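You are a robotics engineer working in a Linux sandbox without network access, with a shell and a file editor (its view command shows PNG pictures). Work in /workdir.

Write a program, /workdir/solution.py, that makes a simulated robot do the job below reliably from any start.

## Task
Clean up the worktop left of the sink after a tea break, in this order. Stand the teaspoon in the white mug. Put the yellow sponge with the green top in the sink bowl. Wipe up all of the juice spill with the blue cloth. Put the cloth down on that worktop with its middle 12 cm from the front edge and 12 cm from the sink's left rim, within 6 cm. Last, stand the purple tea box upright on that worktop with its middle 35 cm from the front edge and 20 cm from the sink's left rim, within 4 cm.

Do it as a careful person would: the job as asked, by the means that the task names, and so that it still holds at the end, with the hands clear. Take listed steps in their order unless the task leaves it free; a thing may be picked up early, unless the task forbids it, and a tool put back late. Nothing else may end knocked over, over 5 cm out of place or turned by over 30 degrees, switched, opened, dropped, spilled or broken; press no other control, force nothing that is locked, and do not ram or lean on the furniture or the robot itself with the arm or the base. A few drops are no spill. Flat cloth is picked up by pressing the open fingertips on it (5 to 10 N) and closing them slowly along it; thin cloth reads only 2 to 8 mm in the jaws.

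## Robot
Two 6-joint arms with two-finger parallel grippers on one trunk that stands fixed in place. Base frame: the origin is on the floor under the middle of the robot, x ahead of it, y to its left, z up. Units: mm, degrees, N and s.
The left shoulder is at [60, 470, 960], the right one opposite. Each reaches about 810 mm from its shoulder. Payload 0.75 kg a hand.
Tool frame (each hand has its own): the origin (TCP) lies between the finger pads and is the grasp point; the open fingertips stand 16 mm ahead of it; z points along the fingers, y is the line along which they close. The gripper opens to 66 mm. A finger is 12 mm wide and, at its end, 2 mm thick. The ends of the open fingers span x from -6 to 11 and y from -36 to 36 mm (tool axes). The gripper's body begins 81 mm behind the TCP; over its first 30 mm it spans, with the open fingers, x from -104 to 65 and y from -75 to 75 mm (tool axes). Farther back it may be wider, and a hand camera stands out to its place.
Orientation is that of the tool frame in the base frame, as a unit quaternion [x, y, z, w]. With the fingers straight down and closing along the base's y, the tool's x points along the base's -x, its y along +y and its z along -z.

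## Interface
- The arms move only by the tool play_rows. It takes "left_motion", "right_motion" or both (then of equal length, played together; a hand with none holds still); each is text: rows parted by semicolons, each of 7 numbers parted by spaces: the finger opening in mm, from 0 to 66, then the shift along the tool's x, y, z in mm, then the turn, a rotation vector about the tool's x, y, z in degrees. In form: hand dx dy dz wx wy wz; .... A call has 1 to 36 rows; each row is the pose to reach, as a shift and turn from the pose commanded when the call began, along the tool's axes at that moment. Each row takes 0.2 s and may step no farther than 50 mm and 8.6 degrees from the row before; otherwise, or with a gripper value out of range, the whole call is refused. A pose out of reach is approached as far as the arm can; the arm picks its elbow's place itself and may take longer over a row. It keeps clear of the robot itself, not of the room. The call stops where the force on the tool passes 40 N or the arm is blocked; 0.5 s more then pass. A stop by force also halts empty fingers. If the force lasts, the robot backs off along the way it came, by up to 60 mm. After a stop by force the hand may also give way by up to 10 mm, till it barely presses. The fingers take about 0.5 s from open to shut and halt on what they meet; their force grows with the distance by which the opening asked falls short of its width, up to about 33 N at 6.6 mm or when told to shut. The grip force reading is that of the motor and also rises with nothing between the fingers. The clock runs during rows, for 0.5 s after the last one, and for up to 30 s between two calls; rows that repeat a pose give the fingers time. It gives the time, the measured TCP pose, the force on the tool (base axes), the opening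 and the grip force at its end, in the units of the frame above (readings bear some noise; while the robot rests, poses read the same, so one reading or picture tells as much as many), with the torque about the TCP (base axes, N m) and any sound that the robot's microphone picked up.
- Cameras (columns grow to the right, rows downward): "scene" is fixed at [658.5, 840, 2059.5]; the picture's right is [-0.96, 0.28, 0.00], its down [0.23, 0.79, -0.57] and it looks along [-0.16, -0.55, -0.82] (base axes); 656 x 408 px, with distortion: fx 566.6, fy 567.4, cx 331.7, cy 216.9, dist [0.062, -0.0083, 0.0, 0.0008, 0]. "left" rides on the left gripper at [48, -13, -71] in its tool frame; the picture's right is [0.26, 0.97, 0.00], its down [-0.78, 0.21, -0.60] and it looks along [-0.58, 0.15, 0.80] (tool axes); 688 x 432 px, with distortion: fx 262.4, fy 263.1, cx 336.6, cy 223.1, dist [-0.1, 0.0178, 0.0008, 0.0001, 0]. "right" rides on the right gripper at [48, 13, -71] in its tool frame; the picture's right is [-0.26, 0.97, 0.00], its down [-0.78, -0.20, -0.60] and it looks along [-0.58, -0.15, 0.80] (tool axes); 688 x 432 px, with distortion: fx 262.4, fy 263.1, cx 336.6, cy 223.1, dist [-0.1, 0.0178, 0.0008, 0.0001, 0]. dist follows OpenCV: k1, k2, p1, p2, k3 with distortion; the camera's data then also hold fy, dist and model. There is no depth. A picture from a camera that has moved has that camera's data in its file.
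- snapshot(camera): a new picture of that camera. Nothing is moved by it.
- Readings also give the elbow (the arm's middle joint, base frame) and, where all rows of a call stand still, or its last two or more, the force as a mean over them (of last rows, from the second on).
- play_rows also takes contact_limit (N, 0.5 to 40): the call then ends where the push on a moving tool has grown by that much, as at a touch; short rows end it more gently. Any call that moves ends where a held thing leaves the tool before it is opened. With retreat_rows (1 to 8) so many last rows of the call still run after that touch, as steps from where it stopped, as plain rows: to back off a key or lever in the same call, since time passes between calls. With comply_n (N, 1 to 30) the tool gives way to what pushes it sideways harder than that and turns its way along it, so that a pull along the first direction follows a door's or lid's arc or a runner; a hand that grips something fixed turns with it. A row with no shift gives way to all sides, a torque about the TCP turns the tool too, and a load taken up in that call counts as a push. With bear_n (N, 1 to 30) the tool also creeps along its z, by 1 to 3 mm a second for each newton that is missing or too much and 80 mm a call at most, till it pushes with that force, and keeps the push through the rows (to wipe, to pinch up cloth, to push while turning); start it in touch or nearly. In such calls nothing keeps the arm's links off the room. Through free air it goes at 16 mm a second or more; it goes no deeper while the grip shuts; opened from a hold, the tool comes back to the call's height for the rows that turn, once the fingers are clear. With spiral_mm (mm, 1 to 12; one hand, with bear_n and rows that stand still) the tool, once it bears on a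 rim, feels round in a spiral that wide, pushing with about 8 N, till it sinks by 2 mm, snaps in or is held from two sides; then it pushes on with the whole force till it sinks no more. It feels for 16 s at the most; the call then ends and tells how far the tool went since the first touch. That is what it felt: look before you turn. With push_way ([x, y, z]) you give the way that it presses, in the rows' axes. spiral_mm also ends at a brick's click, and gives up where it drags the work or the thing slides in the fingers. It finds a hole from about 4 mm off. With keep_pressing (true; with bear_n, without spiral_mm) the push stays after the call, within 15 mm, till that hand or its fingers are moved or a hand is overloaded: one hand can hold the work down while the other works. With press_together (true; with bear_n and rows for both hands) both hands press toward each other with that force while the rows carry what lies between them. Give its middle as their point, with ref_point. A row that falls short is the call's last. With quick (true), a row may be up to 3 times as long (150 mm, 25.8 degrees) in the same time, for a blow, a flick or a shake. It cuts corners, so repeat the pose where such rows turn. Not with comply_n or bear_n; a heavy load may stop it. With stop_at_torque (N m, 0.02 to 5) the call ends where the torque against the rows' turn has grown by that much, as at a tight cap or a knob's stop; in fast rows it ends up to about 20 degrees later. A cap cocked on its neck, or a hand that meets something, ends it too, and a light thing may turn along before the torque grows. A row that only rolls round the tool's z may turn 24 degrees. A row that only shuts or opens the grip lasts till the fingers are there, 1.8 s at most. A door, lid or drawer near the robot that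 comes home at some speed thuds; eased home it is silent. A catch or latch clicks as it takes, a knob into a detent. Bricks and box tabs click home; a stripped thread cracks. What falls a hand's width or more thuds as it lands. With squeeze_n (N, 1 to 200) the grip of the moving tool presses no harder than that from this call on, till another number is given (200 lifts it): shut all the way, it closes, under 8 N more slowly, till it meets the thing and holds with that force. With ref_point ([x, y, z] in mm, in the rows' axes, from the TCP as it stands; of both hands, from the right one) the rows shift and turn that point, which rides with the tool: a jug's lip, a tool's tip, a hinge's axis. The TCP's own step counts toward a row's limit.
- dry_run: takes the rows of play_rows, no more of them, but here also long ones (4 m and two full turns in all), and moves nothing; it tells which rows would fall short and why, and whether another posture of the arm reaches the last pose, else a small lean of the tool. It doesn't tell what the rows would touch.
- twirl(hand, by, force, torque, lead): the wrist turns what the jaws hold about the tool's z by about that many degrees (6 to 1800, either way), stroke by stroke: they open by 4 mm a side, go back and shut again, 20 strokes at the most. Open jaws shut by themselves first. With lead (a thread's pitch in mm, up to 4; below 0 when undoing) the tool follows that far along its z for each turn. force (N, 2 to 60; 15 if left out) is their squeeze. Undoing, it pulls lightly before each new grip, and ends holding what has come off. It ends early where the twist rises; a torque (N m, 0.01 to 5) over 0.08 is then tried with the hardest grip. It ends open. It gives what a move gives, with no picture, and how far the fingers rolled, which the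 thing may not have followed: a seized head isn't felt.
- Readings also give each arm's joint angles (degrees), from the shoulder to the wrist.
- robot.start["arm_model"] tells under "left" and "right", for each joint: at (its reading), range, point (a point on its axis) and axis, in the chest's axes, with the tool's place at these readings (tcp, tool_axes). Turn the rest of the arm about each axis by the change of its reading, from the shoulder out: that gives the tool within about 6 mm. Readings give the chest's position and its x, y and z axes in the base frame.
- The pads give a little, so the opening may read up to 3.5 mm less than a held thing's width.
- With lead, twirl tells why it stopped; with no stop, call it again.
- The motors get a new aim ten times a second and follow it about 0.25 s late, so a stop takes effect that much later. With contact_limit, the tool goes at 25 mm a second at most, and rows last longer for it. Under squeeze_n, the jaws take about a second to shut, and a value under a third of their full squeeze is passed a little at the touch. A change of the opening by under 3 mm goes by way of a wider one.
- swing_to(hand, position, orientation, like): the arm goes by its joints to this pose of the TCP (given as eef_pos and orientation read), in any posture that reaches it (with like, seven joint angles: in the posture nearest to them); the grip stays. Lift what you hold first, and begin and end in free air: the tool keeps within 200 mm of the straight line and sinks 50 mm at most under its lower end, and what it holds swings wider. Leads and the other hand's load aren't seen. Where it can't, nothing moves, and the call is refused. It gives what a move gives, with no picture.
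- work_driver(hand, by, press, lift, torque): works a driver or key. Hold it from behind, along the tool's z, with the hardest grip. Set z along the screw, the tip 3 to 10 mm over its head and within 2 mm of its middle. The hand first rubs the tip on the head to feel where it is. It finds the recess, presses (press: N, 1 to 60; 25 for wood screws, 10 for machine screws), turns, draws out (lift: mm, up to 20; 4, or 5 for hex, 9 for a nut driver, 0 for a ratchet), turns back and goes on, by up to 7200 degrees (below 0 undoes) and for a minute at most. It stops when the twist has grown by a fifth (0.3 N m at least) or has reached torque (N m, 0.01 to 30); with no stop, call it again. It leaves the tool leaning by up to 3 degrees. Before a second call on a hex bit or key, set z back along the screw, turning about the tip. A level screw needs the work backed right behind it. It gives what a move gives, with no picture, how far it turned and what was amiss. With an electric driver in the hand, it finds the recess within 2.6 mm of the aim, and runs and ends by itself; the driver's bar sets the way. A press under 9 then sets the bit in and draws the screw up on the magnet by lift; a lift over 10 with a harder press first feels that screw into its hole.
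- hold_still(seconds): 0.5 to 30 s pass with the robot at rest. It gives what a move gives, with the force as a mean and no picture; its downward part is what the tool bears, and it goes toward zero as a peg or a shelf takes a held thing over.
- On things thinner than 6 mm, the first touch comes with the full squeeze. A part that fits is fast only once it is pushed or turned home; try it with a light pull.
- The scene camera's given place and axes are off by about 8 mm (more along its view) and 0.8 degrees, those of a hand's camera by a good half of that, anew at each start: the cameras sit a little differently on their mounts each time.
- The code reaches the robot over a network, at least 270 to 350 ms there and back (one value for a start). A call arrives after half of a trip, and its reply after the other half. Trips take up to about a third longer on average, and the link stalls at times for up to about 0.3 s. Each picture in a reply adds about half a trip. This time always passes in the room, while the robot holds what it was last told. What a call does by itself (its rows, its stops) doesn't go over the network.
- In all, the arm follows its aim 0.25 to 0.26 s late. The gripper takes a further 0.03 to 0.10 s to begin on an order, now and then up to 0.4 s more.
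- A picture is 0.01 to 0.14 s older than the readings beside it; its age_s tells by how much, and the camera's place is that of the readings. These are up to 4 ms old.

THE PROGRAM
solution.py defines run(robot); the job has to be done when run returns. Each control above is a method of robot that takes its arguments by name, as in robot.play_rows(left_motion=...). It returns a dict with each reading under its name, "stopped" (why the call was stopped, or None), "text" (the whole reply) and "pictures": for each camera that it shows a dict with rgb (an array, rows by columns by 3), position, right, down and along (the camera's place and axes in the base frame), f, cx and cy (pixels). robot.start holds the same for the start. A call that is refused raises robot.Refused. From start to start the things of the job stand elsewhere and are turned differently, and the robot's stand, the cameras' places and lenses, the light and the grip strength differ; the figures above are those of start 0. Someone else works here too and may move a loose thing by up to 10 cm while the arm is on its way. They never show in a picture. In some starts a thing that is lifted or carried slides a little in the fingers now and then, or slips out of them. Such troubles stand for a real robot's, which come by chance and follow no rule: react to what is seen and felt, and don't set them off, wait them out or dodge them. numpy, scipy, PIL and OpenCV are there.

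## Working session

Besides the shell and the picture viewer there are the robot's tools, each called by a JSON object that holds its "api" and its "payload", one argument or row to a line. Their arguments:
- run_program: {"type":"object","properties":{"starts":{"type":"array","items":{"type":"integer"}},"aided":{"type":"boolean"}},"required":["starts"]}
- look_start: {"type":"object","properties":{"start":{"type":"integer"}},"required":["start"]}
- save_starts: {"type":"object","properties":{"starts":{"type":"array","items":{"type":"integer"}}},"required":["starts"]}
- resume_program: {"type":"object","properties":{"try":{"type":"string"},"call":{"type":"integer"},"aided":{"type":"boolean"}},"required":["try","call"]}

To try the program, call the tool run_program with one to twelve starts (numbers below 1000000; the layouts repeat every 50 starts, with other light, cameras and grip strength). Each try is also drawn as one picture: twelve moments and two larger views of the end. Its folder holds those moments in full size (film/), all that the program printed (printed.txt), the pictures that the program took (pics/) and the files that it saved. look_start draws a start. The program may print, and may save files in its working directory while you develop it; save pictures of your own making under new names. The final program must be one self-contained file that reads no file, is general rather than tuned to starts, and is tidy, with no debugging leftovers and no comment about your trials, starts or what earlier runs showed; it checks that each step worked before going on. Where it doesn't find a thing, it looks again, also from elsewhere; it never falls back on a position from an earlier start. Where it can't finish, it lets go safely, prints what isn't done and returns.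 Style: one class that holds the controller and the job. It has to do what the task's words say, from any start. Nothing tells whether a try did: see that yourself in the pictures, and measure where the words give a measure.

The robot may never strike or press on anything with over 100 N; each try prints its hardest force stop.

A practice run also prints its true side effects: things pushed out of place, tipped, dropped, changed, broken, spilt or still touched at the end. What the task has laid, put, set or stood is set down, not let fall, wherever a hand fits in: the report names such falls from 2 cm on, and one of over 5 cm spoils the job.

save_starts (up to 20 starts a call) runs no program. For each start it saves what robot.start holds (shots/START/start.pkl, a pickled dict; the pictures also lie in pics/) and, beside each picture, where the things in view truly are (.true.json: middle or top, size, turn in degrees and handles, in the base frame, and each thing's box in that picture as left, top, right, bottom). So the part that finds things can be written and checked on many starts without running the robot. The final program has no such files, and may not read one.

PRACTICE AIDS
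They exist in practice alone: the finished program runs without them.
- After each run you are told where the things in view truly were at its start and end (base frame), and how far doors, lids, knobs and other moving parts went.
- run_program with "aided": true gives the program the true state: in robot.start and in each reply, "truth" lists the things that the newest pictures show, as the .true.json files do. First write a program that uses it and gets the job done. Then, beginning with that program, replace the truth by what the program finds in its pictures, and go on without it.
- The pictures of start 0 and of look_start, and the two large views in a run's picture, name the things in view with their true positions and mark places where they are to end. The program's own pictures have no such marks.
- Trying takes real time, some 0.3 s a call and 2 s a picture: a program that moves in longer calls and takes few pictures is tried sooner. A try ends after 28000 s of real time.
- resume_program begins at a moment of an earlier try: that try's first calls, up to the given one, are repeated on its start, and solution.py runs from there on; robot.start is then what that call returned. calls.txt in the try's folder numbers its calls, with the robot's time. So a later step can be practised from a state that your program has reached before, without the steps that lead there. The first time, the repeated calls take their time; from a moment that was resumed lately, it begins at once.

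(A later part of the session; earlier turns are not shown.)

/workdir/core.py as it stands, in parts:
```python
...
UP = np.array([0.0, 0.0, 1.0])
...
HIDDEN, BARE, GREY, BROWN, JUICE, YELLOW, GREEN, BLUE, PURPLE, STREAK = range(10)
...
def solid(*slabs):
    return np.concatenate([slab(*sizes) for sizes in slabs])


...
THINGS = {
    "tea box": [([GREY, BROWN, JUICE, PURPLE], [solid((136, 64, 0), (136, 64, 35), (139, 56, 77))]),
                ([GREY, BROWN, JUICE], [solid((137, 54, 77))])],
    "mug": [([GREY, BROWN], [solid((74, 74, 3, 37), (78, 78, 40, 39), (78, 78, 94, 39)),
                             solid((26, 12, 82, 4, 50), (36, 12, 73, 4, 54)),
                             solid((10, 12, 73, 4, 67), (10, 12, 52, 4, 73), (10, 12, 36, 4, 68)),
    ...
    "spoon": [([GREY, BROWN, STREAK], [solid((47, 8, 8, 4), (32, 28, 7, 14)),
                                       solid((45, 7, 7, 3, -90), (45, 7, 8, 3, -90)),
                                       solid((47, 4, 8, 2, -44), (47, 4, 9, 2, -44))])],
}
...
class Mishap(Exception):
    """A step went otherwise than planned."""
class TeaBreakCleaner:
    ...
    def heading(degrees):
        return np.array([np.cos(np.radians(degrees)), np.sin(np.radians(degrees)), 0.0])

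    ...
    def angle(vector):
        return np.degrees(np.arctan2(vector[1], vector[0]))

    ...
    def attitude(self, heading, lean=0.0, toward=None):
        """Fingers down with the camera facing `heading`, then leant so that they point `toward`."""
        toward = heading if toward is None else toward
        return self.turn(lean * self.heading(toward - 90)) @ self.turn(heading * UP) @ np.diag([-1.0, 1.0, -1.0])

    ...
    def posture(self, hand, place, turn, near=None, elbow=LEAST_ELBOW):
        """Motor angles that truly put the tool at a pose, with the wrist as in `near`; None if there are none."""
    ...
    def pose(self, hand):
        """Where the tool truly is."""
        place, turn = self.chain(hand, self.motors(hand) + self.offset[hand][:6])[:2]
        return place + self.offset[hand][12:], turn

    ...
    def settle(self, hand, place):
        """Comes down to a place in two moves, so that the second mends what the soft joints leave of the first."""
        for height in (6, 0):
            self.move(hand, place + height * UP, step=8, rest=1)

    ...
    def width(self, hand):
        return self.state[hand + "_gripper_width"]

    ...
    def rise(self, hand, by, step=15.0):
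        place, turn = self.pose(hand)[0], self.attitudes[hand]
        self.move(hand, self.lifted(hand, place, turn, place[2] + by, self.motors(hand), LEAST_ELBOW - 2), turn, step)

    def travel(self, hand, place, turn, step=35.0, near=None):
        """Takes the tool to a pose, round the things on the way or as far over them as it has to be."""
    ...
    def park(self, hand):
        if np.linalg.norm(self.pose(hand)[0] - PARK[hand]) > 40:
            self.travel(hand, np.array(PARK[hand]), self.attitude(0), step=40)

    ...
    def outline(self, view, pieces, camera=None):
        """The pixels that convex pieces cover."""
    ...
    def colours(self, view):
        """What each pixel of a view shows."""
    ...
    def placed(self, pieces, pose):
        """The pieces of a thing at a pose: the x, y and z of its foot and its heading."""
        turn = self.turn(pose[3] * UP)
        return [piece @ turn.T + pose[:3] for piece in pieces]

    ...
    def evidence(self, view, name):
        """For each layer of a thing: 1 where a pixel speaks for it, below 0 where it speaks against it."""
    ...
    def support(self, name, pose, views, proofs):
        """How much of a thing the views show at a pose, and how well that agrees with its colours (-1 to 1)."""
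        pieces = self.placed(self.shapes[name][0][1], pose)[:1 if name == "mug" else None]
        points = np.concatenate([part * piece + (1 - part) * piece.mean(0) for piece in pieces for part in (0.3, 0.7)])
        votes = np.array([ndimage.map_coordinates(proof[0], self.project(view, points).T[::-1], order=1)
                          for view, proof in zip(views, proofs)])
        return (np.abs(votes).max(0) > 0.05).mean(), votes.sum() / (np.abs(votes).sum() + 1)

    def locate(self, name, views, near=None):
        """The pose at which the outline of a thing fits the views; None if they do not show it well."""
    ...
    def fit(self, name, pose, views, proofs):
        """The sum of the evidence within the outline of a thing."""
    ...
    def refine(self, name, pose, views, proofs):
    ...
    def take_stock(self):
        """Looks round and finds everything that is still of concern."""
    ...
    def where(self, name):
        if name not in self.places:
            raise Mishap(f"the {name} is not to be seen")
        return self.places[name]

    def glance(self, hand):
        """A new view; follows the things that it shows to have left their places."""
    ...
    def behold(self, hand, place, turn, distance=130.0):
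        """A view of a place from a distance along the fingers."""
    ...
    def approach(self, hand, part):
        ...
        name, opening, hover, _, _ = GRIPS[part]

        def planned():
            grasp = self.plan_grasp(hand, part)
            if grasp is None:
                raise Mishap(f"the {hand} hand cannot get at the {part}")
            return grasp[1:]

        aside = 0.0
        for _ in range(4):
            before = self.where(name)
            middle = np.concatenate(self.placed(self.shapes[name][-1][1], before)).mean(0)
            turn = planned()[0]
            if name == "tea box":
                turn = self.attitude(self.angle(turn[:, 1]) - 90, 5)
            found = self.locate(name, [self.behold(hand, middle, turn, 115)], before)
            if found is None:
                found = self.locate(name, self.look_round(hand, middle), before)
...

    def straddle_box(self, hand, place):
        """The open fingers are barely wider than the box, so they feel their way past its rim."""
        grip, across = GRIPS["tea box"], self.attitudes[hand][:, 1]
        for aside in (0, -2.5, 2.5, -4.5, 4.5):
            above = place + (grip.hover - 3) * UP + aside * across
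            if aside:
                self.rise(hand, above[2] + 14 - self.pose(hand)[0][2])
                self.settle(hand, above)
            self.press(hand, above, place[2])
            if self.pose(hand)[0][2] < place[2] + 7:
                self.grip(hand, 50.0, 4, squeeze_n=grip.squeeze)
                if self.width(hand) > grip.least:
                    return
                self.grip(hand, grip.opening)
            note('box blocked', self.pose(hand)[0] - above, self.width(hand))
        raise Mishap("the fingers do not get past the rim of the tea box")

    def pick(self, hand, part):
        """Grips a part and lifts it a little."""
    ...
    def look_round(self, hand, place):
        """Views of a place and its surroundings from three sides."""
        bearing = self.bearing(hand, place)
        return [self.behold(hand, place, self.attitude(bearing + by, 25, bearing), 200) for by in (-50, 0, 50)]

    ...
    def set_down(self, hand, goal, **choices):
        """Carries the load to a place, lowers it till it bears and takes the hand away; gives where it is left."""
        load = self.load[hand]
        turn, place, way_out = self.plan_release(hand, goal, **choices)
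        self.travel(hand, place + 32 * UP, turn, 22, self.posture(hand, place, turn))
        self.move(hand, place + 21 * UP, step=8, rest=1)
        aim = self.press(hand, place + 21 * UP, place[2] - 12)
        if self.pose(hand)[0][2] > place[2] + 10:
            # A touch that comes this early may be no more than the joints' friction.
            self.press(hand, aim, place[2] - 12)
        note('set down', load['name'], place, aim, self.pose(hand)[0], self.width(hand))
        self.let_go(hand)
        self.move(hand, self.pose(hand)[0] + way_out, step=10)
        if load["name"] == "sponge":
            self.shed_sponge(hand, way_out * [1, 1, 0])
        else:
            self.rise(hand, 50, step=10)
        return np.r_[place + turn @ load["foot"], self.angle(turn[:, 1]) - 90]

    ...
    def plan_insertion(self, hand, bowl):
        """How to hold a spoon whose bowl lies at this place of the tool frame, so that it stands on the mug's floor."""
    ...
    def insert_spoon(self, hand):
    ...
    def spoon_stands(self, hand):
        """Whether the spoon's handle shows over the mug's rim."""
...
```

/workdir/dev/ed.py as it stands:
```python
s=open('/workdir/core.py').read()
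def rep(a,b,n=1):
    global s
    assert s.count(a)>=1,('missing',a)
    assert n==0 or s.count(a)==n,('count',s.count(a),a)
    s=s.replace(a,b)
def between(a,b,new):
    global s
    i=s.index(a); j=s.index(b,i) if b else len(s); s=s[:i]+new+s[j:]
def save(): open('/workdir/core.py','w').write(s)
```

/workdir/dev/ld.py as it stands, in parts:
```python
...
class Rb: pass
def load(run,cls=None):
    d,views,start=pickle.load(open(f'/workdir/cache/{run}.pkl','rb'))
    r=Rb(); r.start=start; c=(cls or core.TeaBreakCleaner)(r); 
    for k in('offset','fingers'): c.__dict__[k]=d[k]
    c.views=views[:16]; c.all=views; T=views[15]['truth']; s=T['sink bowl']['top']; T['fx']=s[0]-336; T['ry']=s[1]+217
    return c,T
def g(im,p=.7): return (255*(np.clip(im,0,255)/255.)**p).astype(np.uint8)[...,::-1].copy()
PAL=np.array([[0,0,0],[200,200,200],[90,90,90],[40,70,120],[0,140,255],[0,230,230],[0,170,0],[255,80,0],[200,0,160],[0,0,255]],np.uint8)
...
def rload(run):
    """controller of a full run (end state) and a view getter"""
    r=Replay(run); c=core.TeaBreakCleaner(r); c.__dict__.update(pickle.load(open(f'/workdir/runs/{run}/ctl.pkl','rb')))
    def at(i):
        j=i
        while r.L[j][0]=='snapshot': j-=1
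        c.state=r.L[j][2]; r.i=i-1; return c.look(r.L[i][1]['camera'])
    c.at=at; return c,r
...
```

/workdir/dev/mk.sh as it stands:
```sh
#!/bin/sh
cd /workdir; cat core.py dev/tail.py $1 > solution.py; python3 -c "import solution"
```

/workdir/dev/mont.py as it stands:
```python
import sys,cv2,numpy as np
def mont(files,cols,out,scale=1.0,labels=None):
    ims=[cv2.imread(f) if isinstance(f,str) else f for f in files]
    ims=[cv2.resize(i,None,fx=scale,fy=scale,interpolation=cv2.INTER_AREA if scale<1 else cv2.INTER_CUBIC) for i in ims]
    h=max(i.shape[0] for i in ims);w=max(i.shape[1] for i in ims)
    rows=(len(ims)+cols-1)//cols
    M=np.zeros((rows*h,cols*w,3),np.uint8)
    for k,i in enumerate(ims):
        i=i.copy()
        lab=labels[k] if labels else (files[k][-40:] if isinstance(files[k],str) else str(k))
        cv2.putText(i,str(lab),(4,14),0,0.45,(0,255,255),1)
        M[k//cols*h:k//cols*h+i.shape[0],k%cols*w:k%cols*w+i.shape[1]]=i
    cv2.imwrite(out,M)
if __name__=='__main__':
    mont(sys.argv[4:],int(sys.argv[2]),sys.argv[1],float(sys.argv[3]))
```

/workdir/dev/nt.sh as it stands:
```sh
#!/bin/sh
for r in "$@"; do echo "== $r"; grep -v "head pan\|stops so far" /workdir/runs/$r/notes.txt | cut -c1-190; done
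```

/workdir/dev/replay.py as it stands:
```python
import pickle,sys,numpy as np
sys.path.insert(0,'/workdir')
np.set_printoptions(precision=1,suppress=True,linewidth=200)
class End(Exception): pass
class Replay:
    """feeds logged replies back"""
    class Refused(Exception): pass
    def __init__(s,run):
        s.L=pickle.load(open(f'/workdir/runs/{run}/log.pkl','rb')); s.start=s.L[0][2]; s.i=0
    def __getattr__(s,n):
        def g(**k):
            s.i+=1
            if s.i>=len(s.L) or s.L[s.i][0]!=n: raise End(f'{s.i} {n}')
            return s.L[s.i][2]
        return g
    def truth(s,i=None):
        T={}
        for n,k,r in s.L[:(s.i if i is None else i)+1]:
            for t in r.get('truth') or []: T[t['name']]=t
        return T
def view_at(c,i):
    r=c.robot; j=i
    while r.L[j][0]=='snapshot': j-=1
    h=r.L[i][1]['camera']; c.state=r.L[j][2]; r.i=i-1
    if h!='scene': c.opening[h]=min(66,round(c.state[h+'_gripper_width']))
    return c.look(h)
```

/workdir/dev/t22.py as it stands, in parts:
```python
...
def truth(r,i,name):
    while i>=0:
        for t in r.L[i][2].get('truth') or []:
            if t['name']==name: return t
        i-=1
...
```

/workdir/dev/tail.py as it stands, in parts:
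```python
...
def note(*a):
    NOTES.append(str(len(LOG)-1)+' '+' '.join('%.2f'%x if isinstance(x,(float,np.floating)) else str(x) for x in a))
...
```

```bash
cd /workdir; for r in 168 162 165 158; do sh dev/nt.sh 025_start$r | grep -v "level\|set down\|release"; done
```

```text
== 025_start168
40 spoon found [539.9 122.6 850.  221.5] closer [1.5 1.3 0.  0.5] 0.48 shift [-1.5  1.   1.1]
51 spoon gripped [-3.6  0.3 -4.5] 0.10
98 spoon found [538.2 122.4 850.  225. ] closer [ 2.5 -2.4  0.   2. ] 0.98 shift [-0.6 -0.6  0.3]
113 spoon gripped [-2.7  0.9  2.2] 1.20
140 spoon found [502.9 117.9 850.  144.5] closer [-13.5   7.7   0.    4. ] -0.13 shift [11.3 -7.5 -8.8]
147 spoon found [506.8 106.9 850.  158. ] closer [-15.3   6.3   0.    1. ] 0.93 shift [10.7 -9.6 -8.3]
154 spoon found [502.3 117.  850.  149.5] closer [-15.5   3.9   0.    3.5] 0.24 shift [  9.4 -10.1  -7.4]
161 spoon found [501.4 117.5 850.  150. ] closer [-15.3  -0.5   0.    7.5] 0.61 shift [ 9.1 -8.  -7.1]
209 spoon found [504.8 114.3 850.  153. ] closer [-4.9  0.3  0.   2. ] 0.96 shift [ 3.8 -1.7 -1.8]
223 spoon gripped [0.4 5.4 1.1] 1.40
251 spoon found [451.4  61.5 850.  154. ] closer [-1.2 -6.   0.   1.5] 0.29 shift [-3.9 -1.6  1.8]
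265 spoon gripped [-0.8  0.6  2.1] 1.40
== 025_start162
40 spoon found [513.  -27.5 850.  271. ] closer [-0.5  1.   0.   0. ] 0.38 shift [ 1.  -0.3 -0.5]
57 spoon gripped [-3.5  1.   2.6] 6.90
81 spoon found [601.7 -14.8 850.  311.5] closer [ 0.8 -1.4  0.   8. ] 0.57 shift [ 5.3 -9.1 -4.1]
89 spoon found [607.3 -11.9 850.  323. ] closer [-3.2  2.5  0.  -8. ] 0.67 shift [ 6.9  5.1 -7.4]
97 spoon found [610.5 -19.7 850.  314. ] closer [-9.7  2.   0.   4. ] 0.71 shift [11.1 -1.7 -8.7]
104 spoon found [602.2 -15.1 850.  320. ] closer [-0.9  2.5  0.  -8. ] 0.59 shift [ 6.8  7.2 -7.3]
152 spoon found [608.5 -21.6 850.  312. ] closer [-8.9  2.3  0.   4. ] 0.31 shift [ 9.7 -3.3 -7.6]
159 spoon found [603.5 -13.6 850.  320. ] closer [ 12.1 -17.3   0.   -8. ] 0.44 shift [-10.3  17.9   8. ]
166 spoon found [602.1 -13.1 850.  313. ] closer [0.4 2.5 0.  0. ] 0.76 shift [ 1.7  0.6 -1.8]
179 spoon gripped [0.1 2.4 0.6] 1.80
206 spoon found [627.  -79.2 850.  320. ] closer [0.3 0.4 0.  0. ] 0.83 shift [ 0.2  0.4 -0.2]
220 spoon gripped [-1.3  1.   1.2] 8.20
247 spoon found [593.7 -73.8 850.  298.5] closer [-2.3  3.3  0.   0. ] 0.95 shift [ 2.   2.7 -2.2]
261 spoon gripped [-0.5 -0.5  0.8] 1.40
== 025_start165
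40 spoon found [409.4 213.7 850.   99.5] closer [-10.6  12.7   0.    5.5] 0.86 shift [ 8.2 -8.9 -8.8]
47 spoon found [408.7 212.1 850.  100. ] closer [-8.3 12.6  0.   4.5] 0.76 shift [ 8.3 -7.6 -8.9]
54 spoon found [410.2 219.4 850.   99. ] closer [-7.6  9.4  0.   2. ] 0.56 shift [ 5.1 -8.4 -5.4]
68 spoon gripped [ 0.6  1.9 -0.4] 1.60
101 spoon found [504.3 115.2 850.  155. ] closer [-16.6   1.1   0.    1.5] -0.10 shift [  5.4 -14.6  -4.2]
114 spoon found [504.2 115.2 850.  154.5] closer [-5.2 -4.2  0.   4. ] 0.04 shift [ 1.1 -3.1 -0.9]
127 spoon found [504.3 115.4 850.  154.5] closer [-16.2   3.3   0.    0. ] -0.17 shift [  5.7 -14.8  -4.4]
140 spoon found [504.3 115.2 850.  154.5] closer [-5.3 -1.9  0.   0. ] -0.22 shift [-0.4 -5.6  0.3]
194 spoon found [504.5 115.6 850.  155. ] closer [ 4.2 -6.4  0.   0. ] -0.50 shift [-5.9  1.1  4.6]
207 spoon found [504.  115.8 850.  155. ] closer [ 1.5 -5.1  0.   0. ] -0.37 shift [-4.1 -0.8  3.2]
220 spoon found [504.3 115.2 850.  155. ] closer [-4.1 -4.2  0.   4. ] 0.22 shift [ 1.1 -1.9 -0.9]
234 spoon gripped [-3.2 -0.9  1.8] 1.70
261 spoon found [506.3 113.2 850.  160.5] closer [-3.2  0.1  0.   0. ] 0.97 shift [ 1.9 -2.4 -0.9]
275 spoon gripped [-2.   3.1  0.8] 1.50
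302 spoon found [474.5  84.3 850.  153. ] closer [-7.3 -0.2  0.   4. ] 0.83 shift [ 4.3 -4.2 -3.4]
316 spoon gripped [-0.7  1.6  0.3] 6.50
== 025_start158
40 spoon found [522.  232.9 850.   87.5] closer [ 0.4 -1.   0.  -1. ] 0.98 shift [-1.  -1.1  0.2]
54 spoon gripped [-0.6  1.5  0.1] 7.60
116 spoon found [382.8 345.  850.  200. ] closer [ 3.8  1.4  0.  -0.5] 0.87 shift [-3.   2.6  0.5]
132 spoon gripped [-2.6 -1.6  1.7] 1.80
164 spoon found [449.4 127.9 850.  129. ] closer [-8.1  4.7  0.   7. ] -0.35 shift [ 4.3  9.8 -0.8]
177 spoon found [450.1 127.8 850.  128.5] closer [-8.8  4.8  0.   8. ] -0.41 shift [ 4.4 10.6 -0.8]
239 spoon found [449.8 128.2 850.  129. ] closer [-7.3  4.8  0.   6. ] -0.36 shift [ 5.5  8.2 -1. ]
252 spoon found [449.9 128.1 850.  129. ] closer [-6.8  3.   0.   8. ] -0.45 shift [ 3.7  8.9 -0.6]
265 spoon found [449.5 128.6 850.  129. ] closer [-7.2  4.8  0.   7. ] -0.25 shift [ 5.   9.3 -0.9]
278 spoon found [449.4 127.9 850.  129. ] closer [-7.6  5.1  0.   7.5] -0.31 shift [ 5.3 10.  -0.9]
332 spoon found [449.4 127.9 850.  129. ] closer [-6.8  3.1  0.   8. ] -0.48 shift [ 0.7  9.7 -0.1]
345 spoon found [449.7 127.5 850.  129. ] closer [-0.1 -7.8  0.   0. ] -0.19 shift [-0.  -7.8  0. ]
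358 spoon found [449.4 127.9 850.  129. ] closer [-2.7  1.7  0.   0. ] -0.30 shift [ 2.7  1.7 -0.5]
371 spoon found [449.7 127.5 850.  129. ] closer [-0.6 -5.6  0.   0. ] -0.36 shift [ 0.4 -5.6 -0.2]
```

```bash
cd /workdir/dev && cat > ov.py <<'EOF'
# ov.py COLS RUN:i,i,.. : view + truth spoon outline, and labels
from ld import *
S=[];N=[]
for a in sys.argv[2:]:
    run,ids=a.split(':'); c,r=rload(run)
    for i in map(int,ids.split(',')):
        v=c.at(i); j=i
        while not [t for t in r.L[j][2].get('truth') or [] if t['name']=='teaspoon']: j-=1
        t=[t for t in r.L[j][2]['truth'] if t['name']=='teaspoon'][0]
        p=np.r_[np.array(t['centre'][:2])+45*c.heading(t['yaw'])[:2],850,t['yaw']]; print(run,i,p,t['tilt'],c.pose('left')[0])
        im=g(v['rgb']); lab=PAL[c.colours(v)].copy(); m=c.outline(v,c.placed(core.THINGS['spoon'][0][1],p))
        for x in(im,lab): cv2.drawContours(x,cv2.findContours(m,0,1)[0],-1,(255,255,0),1)
        S+=[im,lab]; N+=[run[-3:]+':%d'%i,'']
mont(S,int(sys.argv[1]),'/workdir/v/a.jpg',min(1,1700/int(sys.argv[1])/688),N)
EOF
python3 ov.py 4 025_start168:140,147 025_start162:81,89 025_start165:101,194 025_start158:164,358
```

```text
025_start168 140 [505.6 114.6 850.  157. ] 18 [563.3  77.1 889.1]
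025_start168 147 [505.6 114.6 850.  157. ] 18 [575.   81.8 886.7]
025_start162 81 [608.9 -14.7 850.  -43. ] 0 [548.1  40.2 886.8]
025_start162 89 [608.9 -14.7 850.  -43. ] 0 [547.5  40.  885.7]
025_start165 101 [501.6 120.7 850.  154. ] 13 [570.7  86.9 886.8]
025_start165 194 [501.6 120.7 850.  154. ] 13 [573.2  86.9 890.8]
025_start158 164 [456.5 126.  850.  131. ] 38 [493.8  79.7 886.8]
025_start158 358 [456.5 126.  850.  131. ] 38 [493.8  79.4 886.3]
```

View /workdir/v/a.jpg

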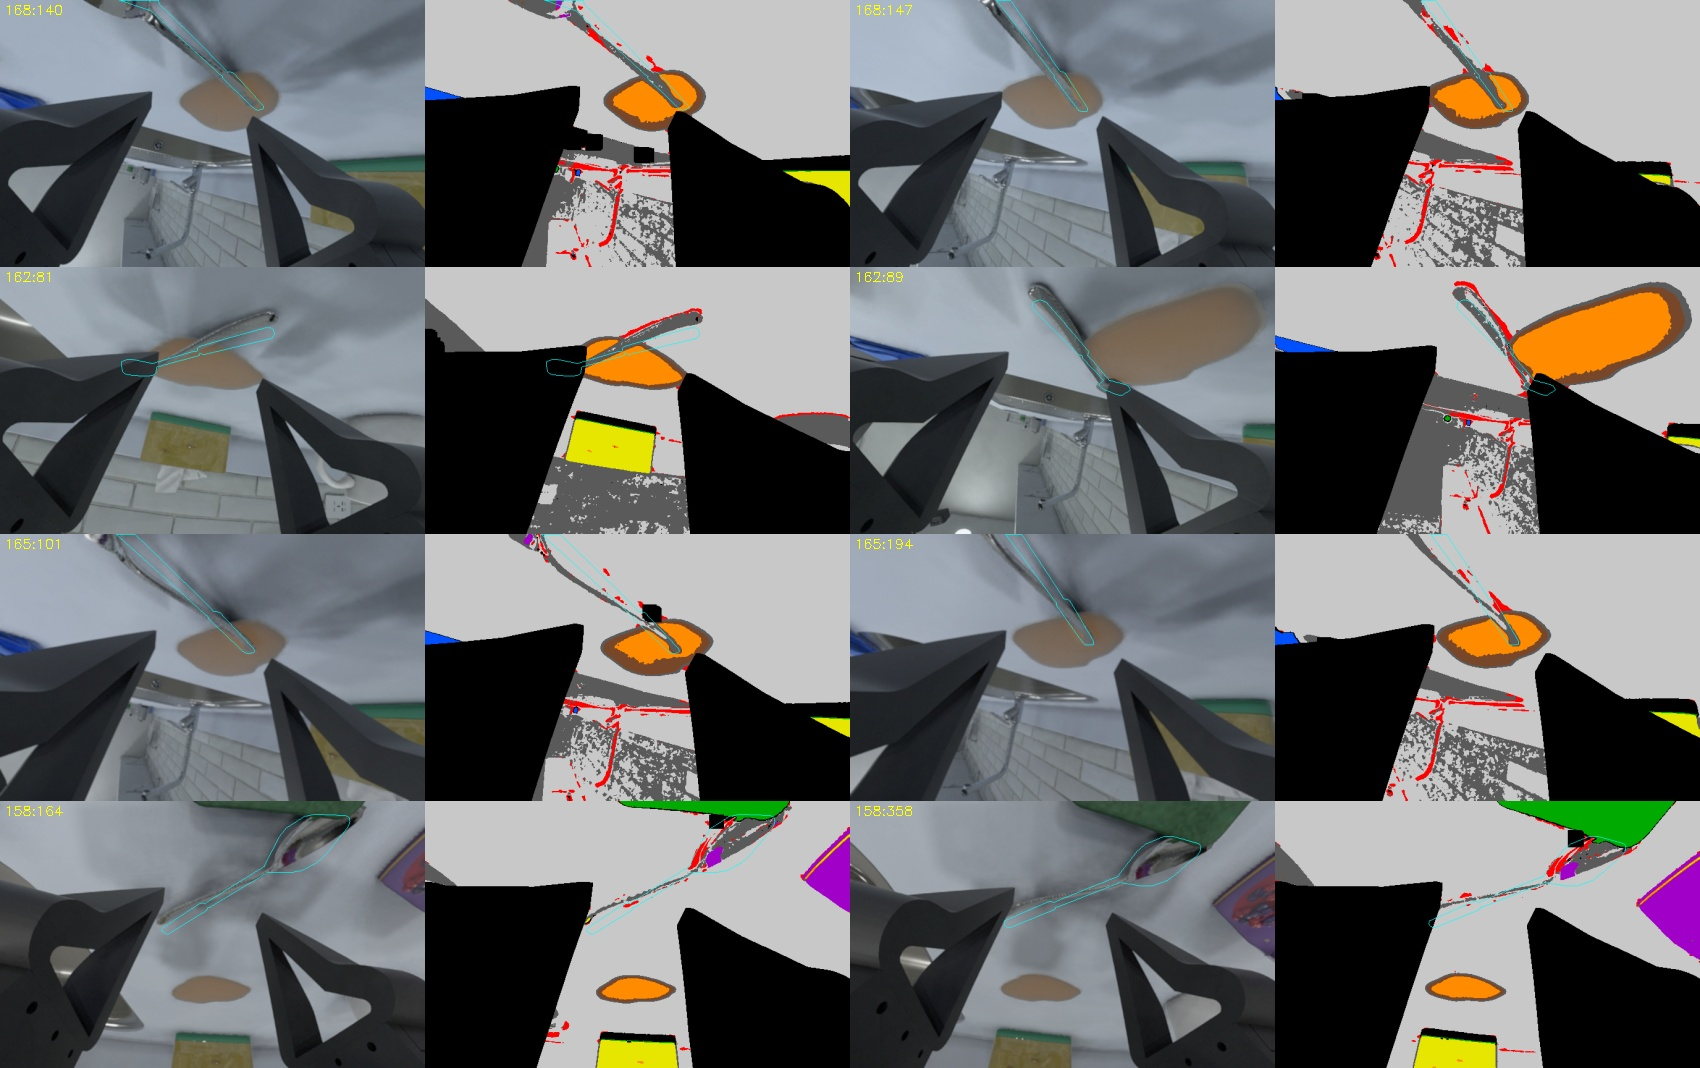

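```bash
cd /workdir/dev && cat > t25.py <<'EOF'
from ld import *
from core import solid,GREY,BROWN,STREAK
X=[-22,-37,-52,-72,-92,-110]; W=[4,4,4,6,7,7]
def shape(h):
    return [([GREY,BROWN,STREAK],[solid((47,8,h[0]+1,4),(32,28,h[0],14))]+[solid((4,W[i],h[i+1],2,X[i]),(4,W[i+1],h[i+2],2,X[i+1]),(4,W[i],h[i+1]+1,2,X[i]),(4,W[i+1],h[i+2]+1,2,X[i+1])) for i in range(5)])]
for run,a,b in(('025_start162',70,167),('025_start165',18,55),('024_start162',66,145)):
    c,r=rload(run); V=[c.at(i) for i in range(a,b) if r.L[i][0]=='snapshot' and r.L[i][1]['camera']=='left']
    j=b
    while not [t for t in r.L[j][2].get('truth') or [] if t['name']=='teaspoon']: j-=1
    t=[t for t in r.L[j][2]['truth'] if t['name']=='teaspoon'][0]; p=np.r_[np.array(t['centre'][:2])+45*c.heading(t['yaw'])[:2],850,t['yaw']]
    V=sorted(V,key=lambda v:np.linalg.norm(v['eye']-p[:3]))[:12]; h=np.array([7,8,8,8,7,7,7.]); c.shapes['spoon']=shape(h); P=[c.evidence(v,'spoon') for v in V]
    p=c.refine('spoon',p,V,P); f0=best=c.fit('spoon',p,V,P)
    for it in range(4):
        for d in [*np.eye(7),np.r_[0,0,0,0,.3,.6,1],np.ones(7)]:
            for s in(3,-3,1.5,-1.5,.7,-.7):
                c.shapes['spoon']=shape(h+s*d); f=c.fit('spoon',p,V,P)
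                if f>best: best,h=f,h+s*d
        c.shapes['spoon']=shape(h); p=c.refine('spoon',p,V,P); best=c.fit('spoon',p,V,P)
    print(run,t['tilt'],p,h,round(f0),round(best))
EOF
python3 t25.py
```

```text
025_start162 0 [605.3 -16.3 850.  -44. ] [10.  19.8  8.   5.7  3.3 -0.1 -2. ] 2890 16458
025_start165 0 [405.7 213.6 850.  101. ] [ 1.7  8.   8.8  8.  -1.5  2.1  1.1] 10360 14376
024_start162 13 [551.6  65.6 850.  -14.5] [ 7.  12.5 11.7  9.5  6.4  3.8  1.8] 23217 33684
```

```bash
cd /workdir && cat dev/t21.py && (cd dev; python3 t21.py 0 > /tmp/a0 & python3 t21.py 1 > /tmp/a1; wait) && cat > /tmp/p.py <<'EOF'
import sys; sys.path.insert(0,'/workdir/dev')
from ed import *
rep('''                                       solid((45, 7, 7, 3, -90), (45, 7, 8, 3, -90)),
                                       solid((47, 4, 8, 2, -44), (47, 4, 9, 2, -44))])],''','''                                       solid((4, 4, 10, 2, -22), (8, 4, 13, 2, -33), (8, 4, 8, 2, -62)),
                                       solid((8, 6, 7, 3, -70), (8, 8, 5, 3, -92), (8, 7, 2, 3, -108))])],''')
between('''        aside = 0.0
        for _ in range(4):''','''    def straddle_box''','''        doubted = False
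        for _ in range(4):
            before = self.where(name)
            middle = np.concatenate(self.placed(self.shapes[name][-1][1], before)).mean(0)
            turn = planned()[0]
            if name == "tea box":
                turn = self.attitude(self.angle(turn[:, 1]) - 90, 5)
            found = self.locate(name, [self.behold(hand, middle, turn, 115)], before)
            if found is None:
                found = self.locate(name, self.look_round(hand, middle), before)
            if found is None:
                raise Mishap(f"the {name} has left its place")
            self.places[name], moved = found, np.linalg.norm(found[:2] - before[:2])
            if moved > 25:
                continue
            turn, (place, above) = planned()
            self.opening[hand] = opening
            self.travel(hand, above, turn, 25, self.posture(hand, place, turn))
            self.settle(hand, place + hover * UP)
            view = self.glance(hand)
            proofs = [self.evidence(view, name)]
            closer = self.refine(name, found, [view], proofs)
            shift = self.placed([(place - found[:3]) @ self.turn(found[3] * UP)], closer)[0] - place
            agreement = self.support(name, closer, [view], proofs)[1]
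            note(name, 'found', found, 'closer', closer - found, agreement, 'shift', shift @ turn)
            stays = np.linalg.norm(shift) < 12 and abs(shift @ turn[:, 1]) < 5
            if stays and agreement > (0.1 if name == "spoon" else 0.5):
                return place + 0.5 * (shift @ turn[:, 1]) * turn[:, 1] * [1, 1, 0]
            # From so near, a spoon that lies tilted looks unlike itself; but it has been found there twice.
            if doubted and moved < 10 and name == "spoon":
                return place
            self.rise(hand, 40)
            self.opening[hand], doubted = 66.0, True
        raise Mishap(f"the {name} does not stay in its place")

''')
save()
EOF
python3 /tmp/p.py; cd dev; python3 t21.py 0 > /tmp/b0 & python3 t21.py 1 > /tmp/b1; wait; cat /tmp/a0 /tmp/a1 | cut -c1-220 | head -3
```

```text
from t10 import *
from t20 import sweep
N=[]; core.note=lambda *a:N.append(a)
for run in RUNS[int(sys.argv[1])::2]:
    c,T=load(run); c.offset={h:np.zeros(15) for h in core.HANDS}; c.survey=lambda:0; N.clear(); t=time.time(); c.take_stock(); t=time.time()-t
    o='%2s'%run[9:]+' %3.0f%3.0f %4.0f'%(*(c.corner[:2]-[T['fx'],T['ry']]),c.sink)
    for n in NM:
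        p=tp(c,T,n); p[:3]+=45*c.heading(p[3])*(n=='spoon'); o+=' |'+df(c.places.get(n),p,n)
    print(o,(c.cloth.mean(0)-T['blue cloth']['centre'])[:2].round(),c.spill.sum(),[int(a[2]) for a in N],sweep(c,T,['left']),sweep(c,T,['right']),'%.0fs'%t,flush=True)
 0  -9 -1  115 |  -5   0   0 |  -5   2  -1 |  -3   0   0 |  -6   0   0 [-2.  2.] 366 [2, 2] 0.0 1.0 9s
 1  -8  1  116 |   1  -1  -0 |   2  -3   0 |  -1   0  -1 |   1  -3  -1 [-2.  2.] 363 [0, 2] -1.0 1.0 10s
 3 -11  3  115 |  -7   6   0 |  -7   4   0 |  -7   4  -0 |  -7   6  -1 [-7.  5.] 366 [0, -1] 0.0 0.0 10s
```

```bash
cd /workdir/dev; grep "^NM" t10.py; paste <(cat /tmp/a0 /tmp/a1 | cut -d'|' -f5 | cut -c1-13) <(cat /tmp/b0 /tmp/b1 | cut -d'|' -f5| cut -c1-13); cat > t26.py <<'EOF'
# far / close view of the spoon with the present model, vs logged
from ld import *
import re
for d in sorted(sum([glob.glob('/workdir/runs/%s_*'%a) for a in sys.argv[1:]],[])):
    run=os.path.basename(d); c,r=rload(run); c.shapes=dict(core.THINGS); c.places={}; c.cloth=None
    for l in [l for l in open(d+'/notes.txt') if 'spoon found' in l][:3]:
        i=int(l.split()[0]); f,cl,sh=[np.array(x.split(),float) for x in re.findall(r'\[(.*?)\]',l)]; j=i-1
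        while r.L[j][0]!='snapshot': j-=1
        n=c.locate('spoon',[c.at(j)],f); q=c.quality[1]
        if n is None: print(run,i,'none',q); continue
        v=c.at(i); P=[c.evidence(v,'spoon')]; k=c.refine('spoon',n,[v],P); G=lambda p:p[:3]-86*c.heading(p[3]); A=c.turn(n[3]*core.UP)
        print(run[-3:],i,'far new-old',((G(n)-G(f))@A)[:2],'%.2f'%q,'| close old',((G(f+cl)-G(f))@A)[:2],l.split(']')[2].split()[0],'new',((G(k)-G(n))@A)[:2],'%.2f'%c.support('spoon',k,[v],P)[1])
EOF
python3 t26.py 023 025
```

```text
NM={'tea box':'tea box','mug':'mug white','sponge':'sponge','spoon':'teaspoon'}
  -6   0   0 	  -5   0   0 
   1  -3  -1 	   3  -3  -0 
  -7   6  -1 	  -7   6   0 
   3  -5  -0 	   4  -6  -0 
   4  -7   2 	   4  -8   1 
   3  -4   2 	   3  -4   1 
  -3  -0   1 	  -4  -1   1 
   4  -2   0 	   5  -2   0 
  -4  -1   2 	  -5  -1   2 
   3  -3   0 	   3  -3  -1 
  -6   1   0 	  -5   2   0 
  -4   3   2 	  -3   3   2 
   3  -7   0 	   4  -6   0 
   2  -5   2 	   1  -5   0 
   2  -3   0 	   3  -3   0 
  -0  -3   2 	  -0  -4   0 
   1   1   1 	   2   1   1 
  -5  -1   2 	  -5  -1   2 
151 40 far new-old [-2. -0.] 1.00 | close old [2. 0.] 0.38 new [-3.  0.] 0.69
157 40 far new-old [ 0. -0.] 0.94 | close old [43. -1.] 0.65 new [ 1.  -0.2] 0.51
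157 47 far new-old [ 0. -0.] 0.99 | close old [10.  -0.6] 0.22 new [-0.5  0. ] 0.47
158 40 far new-old [-204.6 -129.5] 1.00 | close old [-0.3 -0.5] 0.98 new [0. 0.] 0.00
158 155 far new-old [ 85.3 -34.2] 0.99 | close old [-0.2 -0.4] 0.80 new [-2.  -0.5] 0.99
158 238 far new-old [-0.6 -0. ] 0.96 | close old [-0.6 -0.5] 0.98 new [ 0.5 -0. ] 0.68
162 40 far new-old [-1.5 -0.3] 1.00 | close old [100.   -0.9] 0.00 new [104.  -0.] 0.00
165 40 far new-old [-92.7 132.9] 0.99 | close old [0.2 1.2] 0.97 new [0. 0.] 0.00
165 124 far new-old [-108.4  150. ] 1.00 | close old [1.2 0.9] 0.33 new [0. 0.] 0.00
167 40 far new-old [ 0.  -0.1] 1.00 | close old [ 1. -0.] 0.91 new [-3. -0.] 0.98
168 40 far new-old [0.1 0.2] 0.95 | close old [4.  0.5] 0.99 new [-2.5  1. ] 0.99
169 40 far new-old [-243.4   40. ] 1.00 | close old [-0.6 -0.8] 0.99 new [-30.9  15.9] 0.84
158 40 far new-old [-176.1   53.1] 1.00 | close old [-0.9 -1.1] 0.98 new [0. 0.] 0.00
158 116 far new-old [-0.1  0.6] 0.99 | close old [-4.1  0.7] 0.87 new [-5.   0.8] 0.95
158 164 far new-old [-185.9  165.6] 1.00 | close old [-3.6 11.2] -0.35 new [0. 0.] 0.00
162 40 far new-old [1.5 0.5] 1.00 | close old [-1.  -0.5] 0.38 new [10.  0.] 0.50
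162 81 far new-old [ 4.7 -2.6] 0.89 | close old [  1.2 -12.5] 0.57 new [-2.8 -6.2] 0.97
162 89 far new-old [5.9 3.4] 0.99 | close old [-4.  11.8] 0.67 new [-7.3  5.5] 0.60
165 40 far new-old [0.3 0.5] 0.87 | close old [14.7  0.2] 0.86 new [4. 1.] 0.88
165 47 far new-old [ 0.7 -0. ] 0.91 | close old [14.1 -0.6] 0.76 new [-0.5 -0.5] 0.84
165 54 far new-old [-1.4  1.6] 0.74 | close old [10.5  3.2] 0.56 new [ 4.1 -0.2] 0.75
168 40 far new-old [-0.4 -0. ] 1.00 | close old [-2.  -0.7] 0.48 new [-1.5 -0.7] 0.80
168 98 far new-old [-0.4  0.4] 0.67 | close old [-0.   0.5] 0.98 new [-4.   1.5] 0.96
168 140 far new-old [-0.3 -8.1] 0.86 | close old [15.2 -5.9] -0.13 new [ 8. -0.] 0.76
```

```bash
cd /workdir && cat > /tmp/p.py <<'EOF'
import sys; sys.path.insert(0,'/workdir/dev')
from ed import *
rep('''        load = self.load[hand]
        for _ in range(3):
            mug, choice = self.where("mug"), self.plan_insertion(hand, load["foot"] + 7 * load["turn"][2])
''','''        # The bowl lies higher where the fingers have rolled the spoon onto its edge.
        bowl = self.load[hand]["foot"] + (7 if self.width(hand) > 4 else 14) * self.load[hand]["turn"][2]
        for _ in range(3):
            mug, choice = self.where("mug"), self.plan_insertion(hand, bowl)
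''')
save()
EOF
python3 /tmp/p.py; cat > dev/e_edge.py <<'EOF'

def experiment(c,r):
    c.take_stock(); c.park('right'); g0=c.grasps
    S=lambda t:(c.angle(t[:,1])-c.places['spoon'][3])%180-90
    c.grasps=lambda h,p:[(a+(abs(t[2,1])<.17)*60+(abs(S(t))<17)*30,t,x) for a,t,x in g0(h,p)]
    c.pick('left','spoon'); t=r.truth['teaspoon']; p,R=c.pose('left'); L=c.load['left']
    print('w',c.width('left'),'tilt',t['tilt'],'mid',(t['centre']-p)@R,'foot',L['foot'])
    c.insert_spoon('left'); c.park('right'); print(c.spoon_stands('left'),r.truth['teaspoon']['foot_top_z'])
EOF
sh dev/mk.sh dev/e_edge.py
```

```text
(no output)
```

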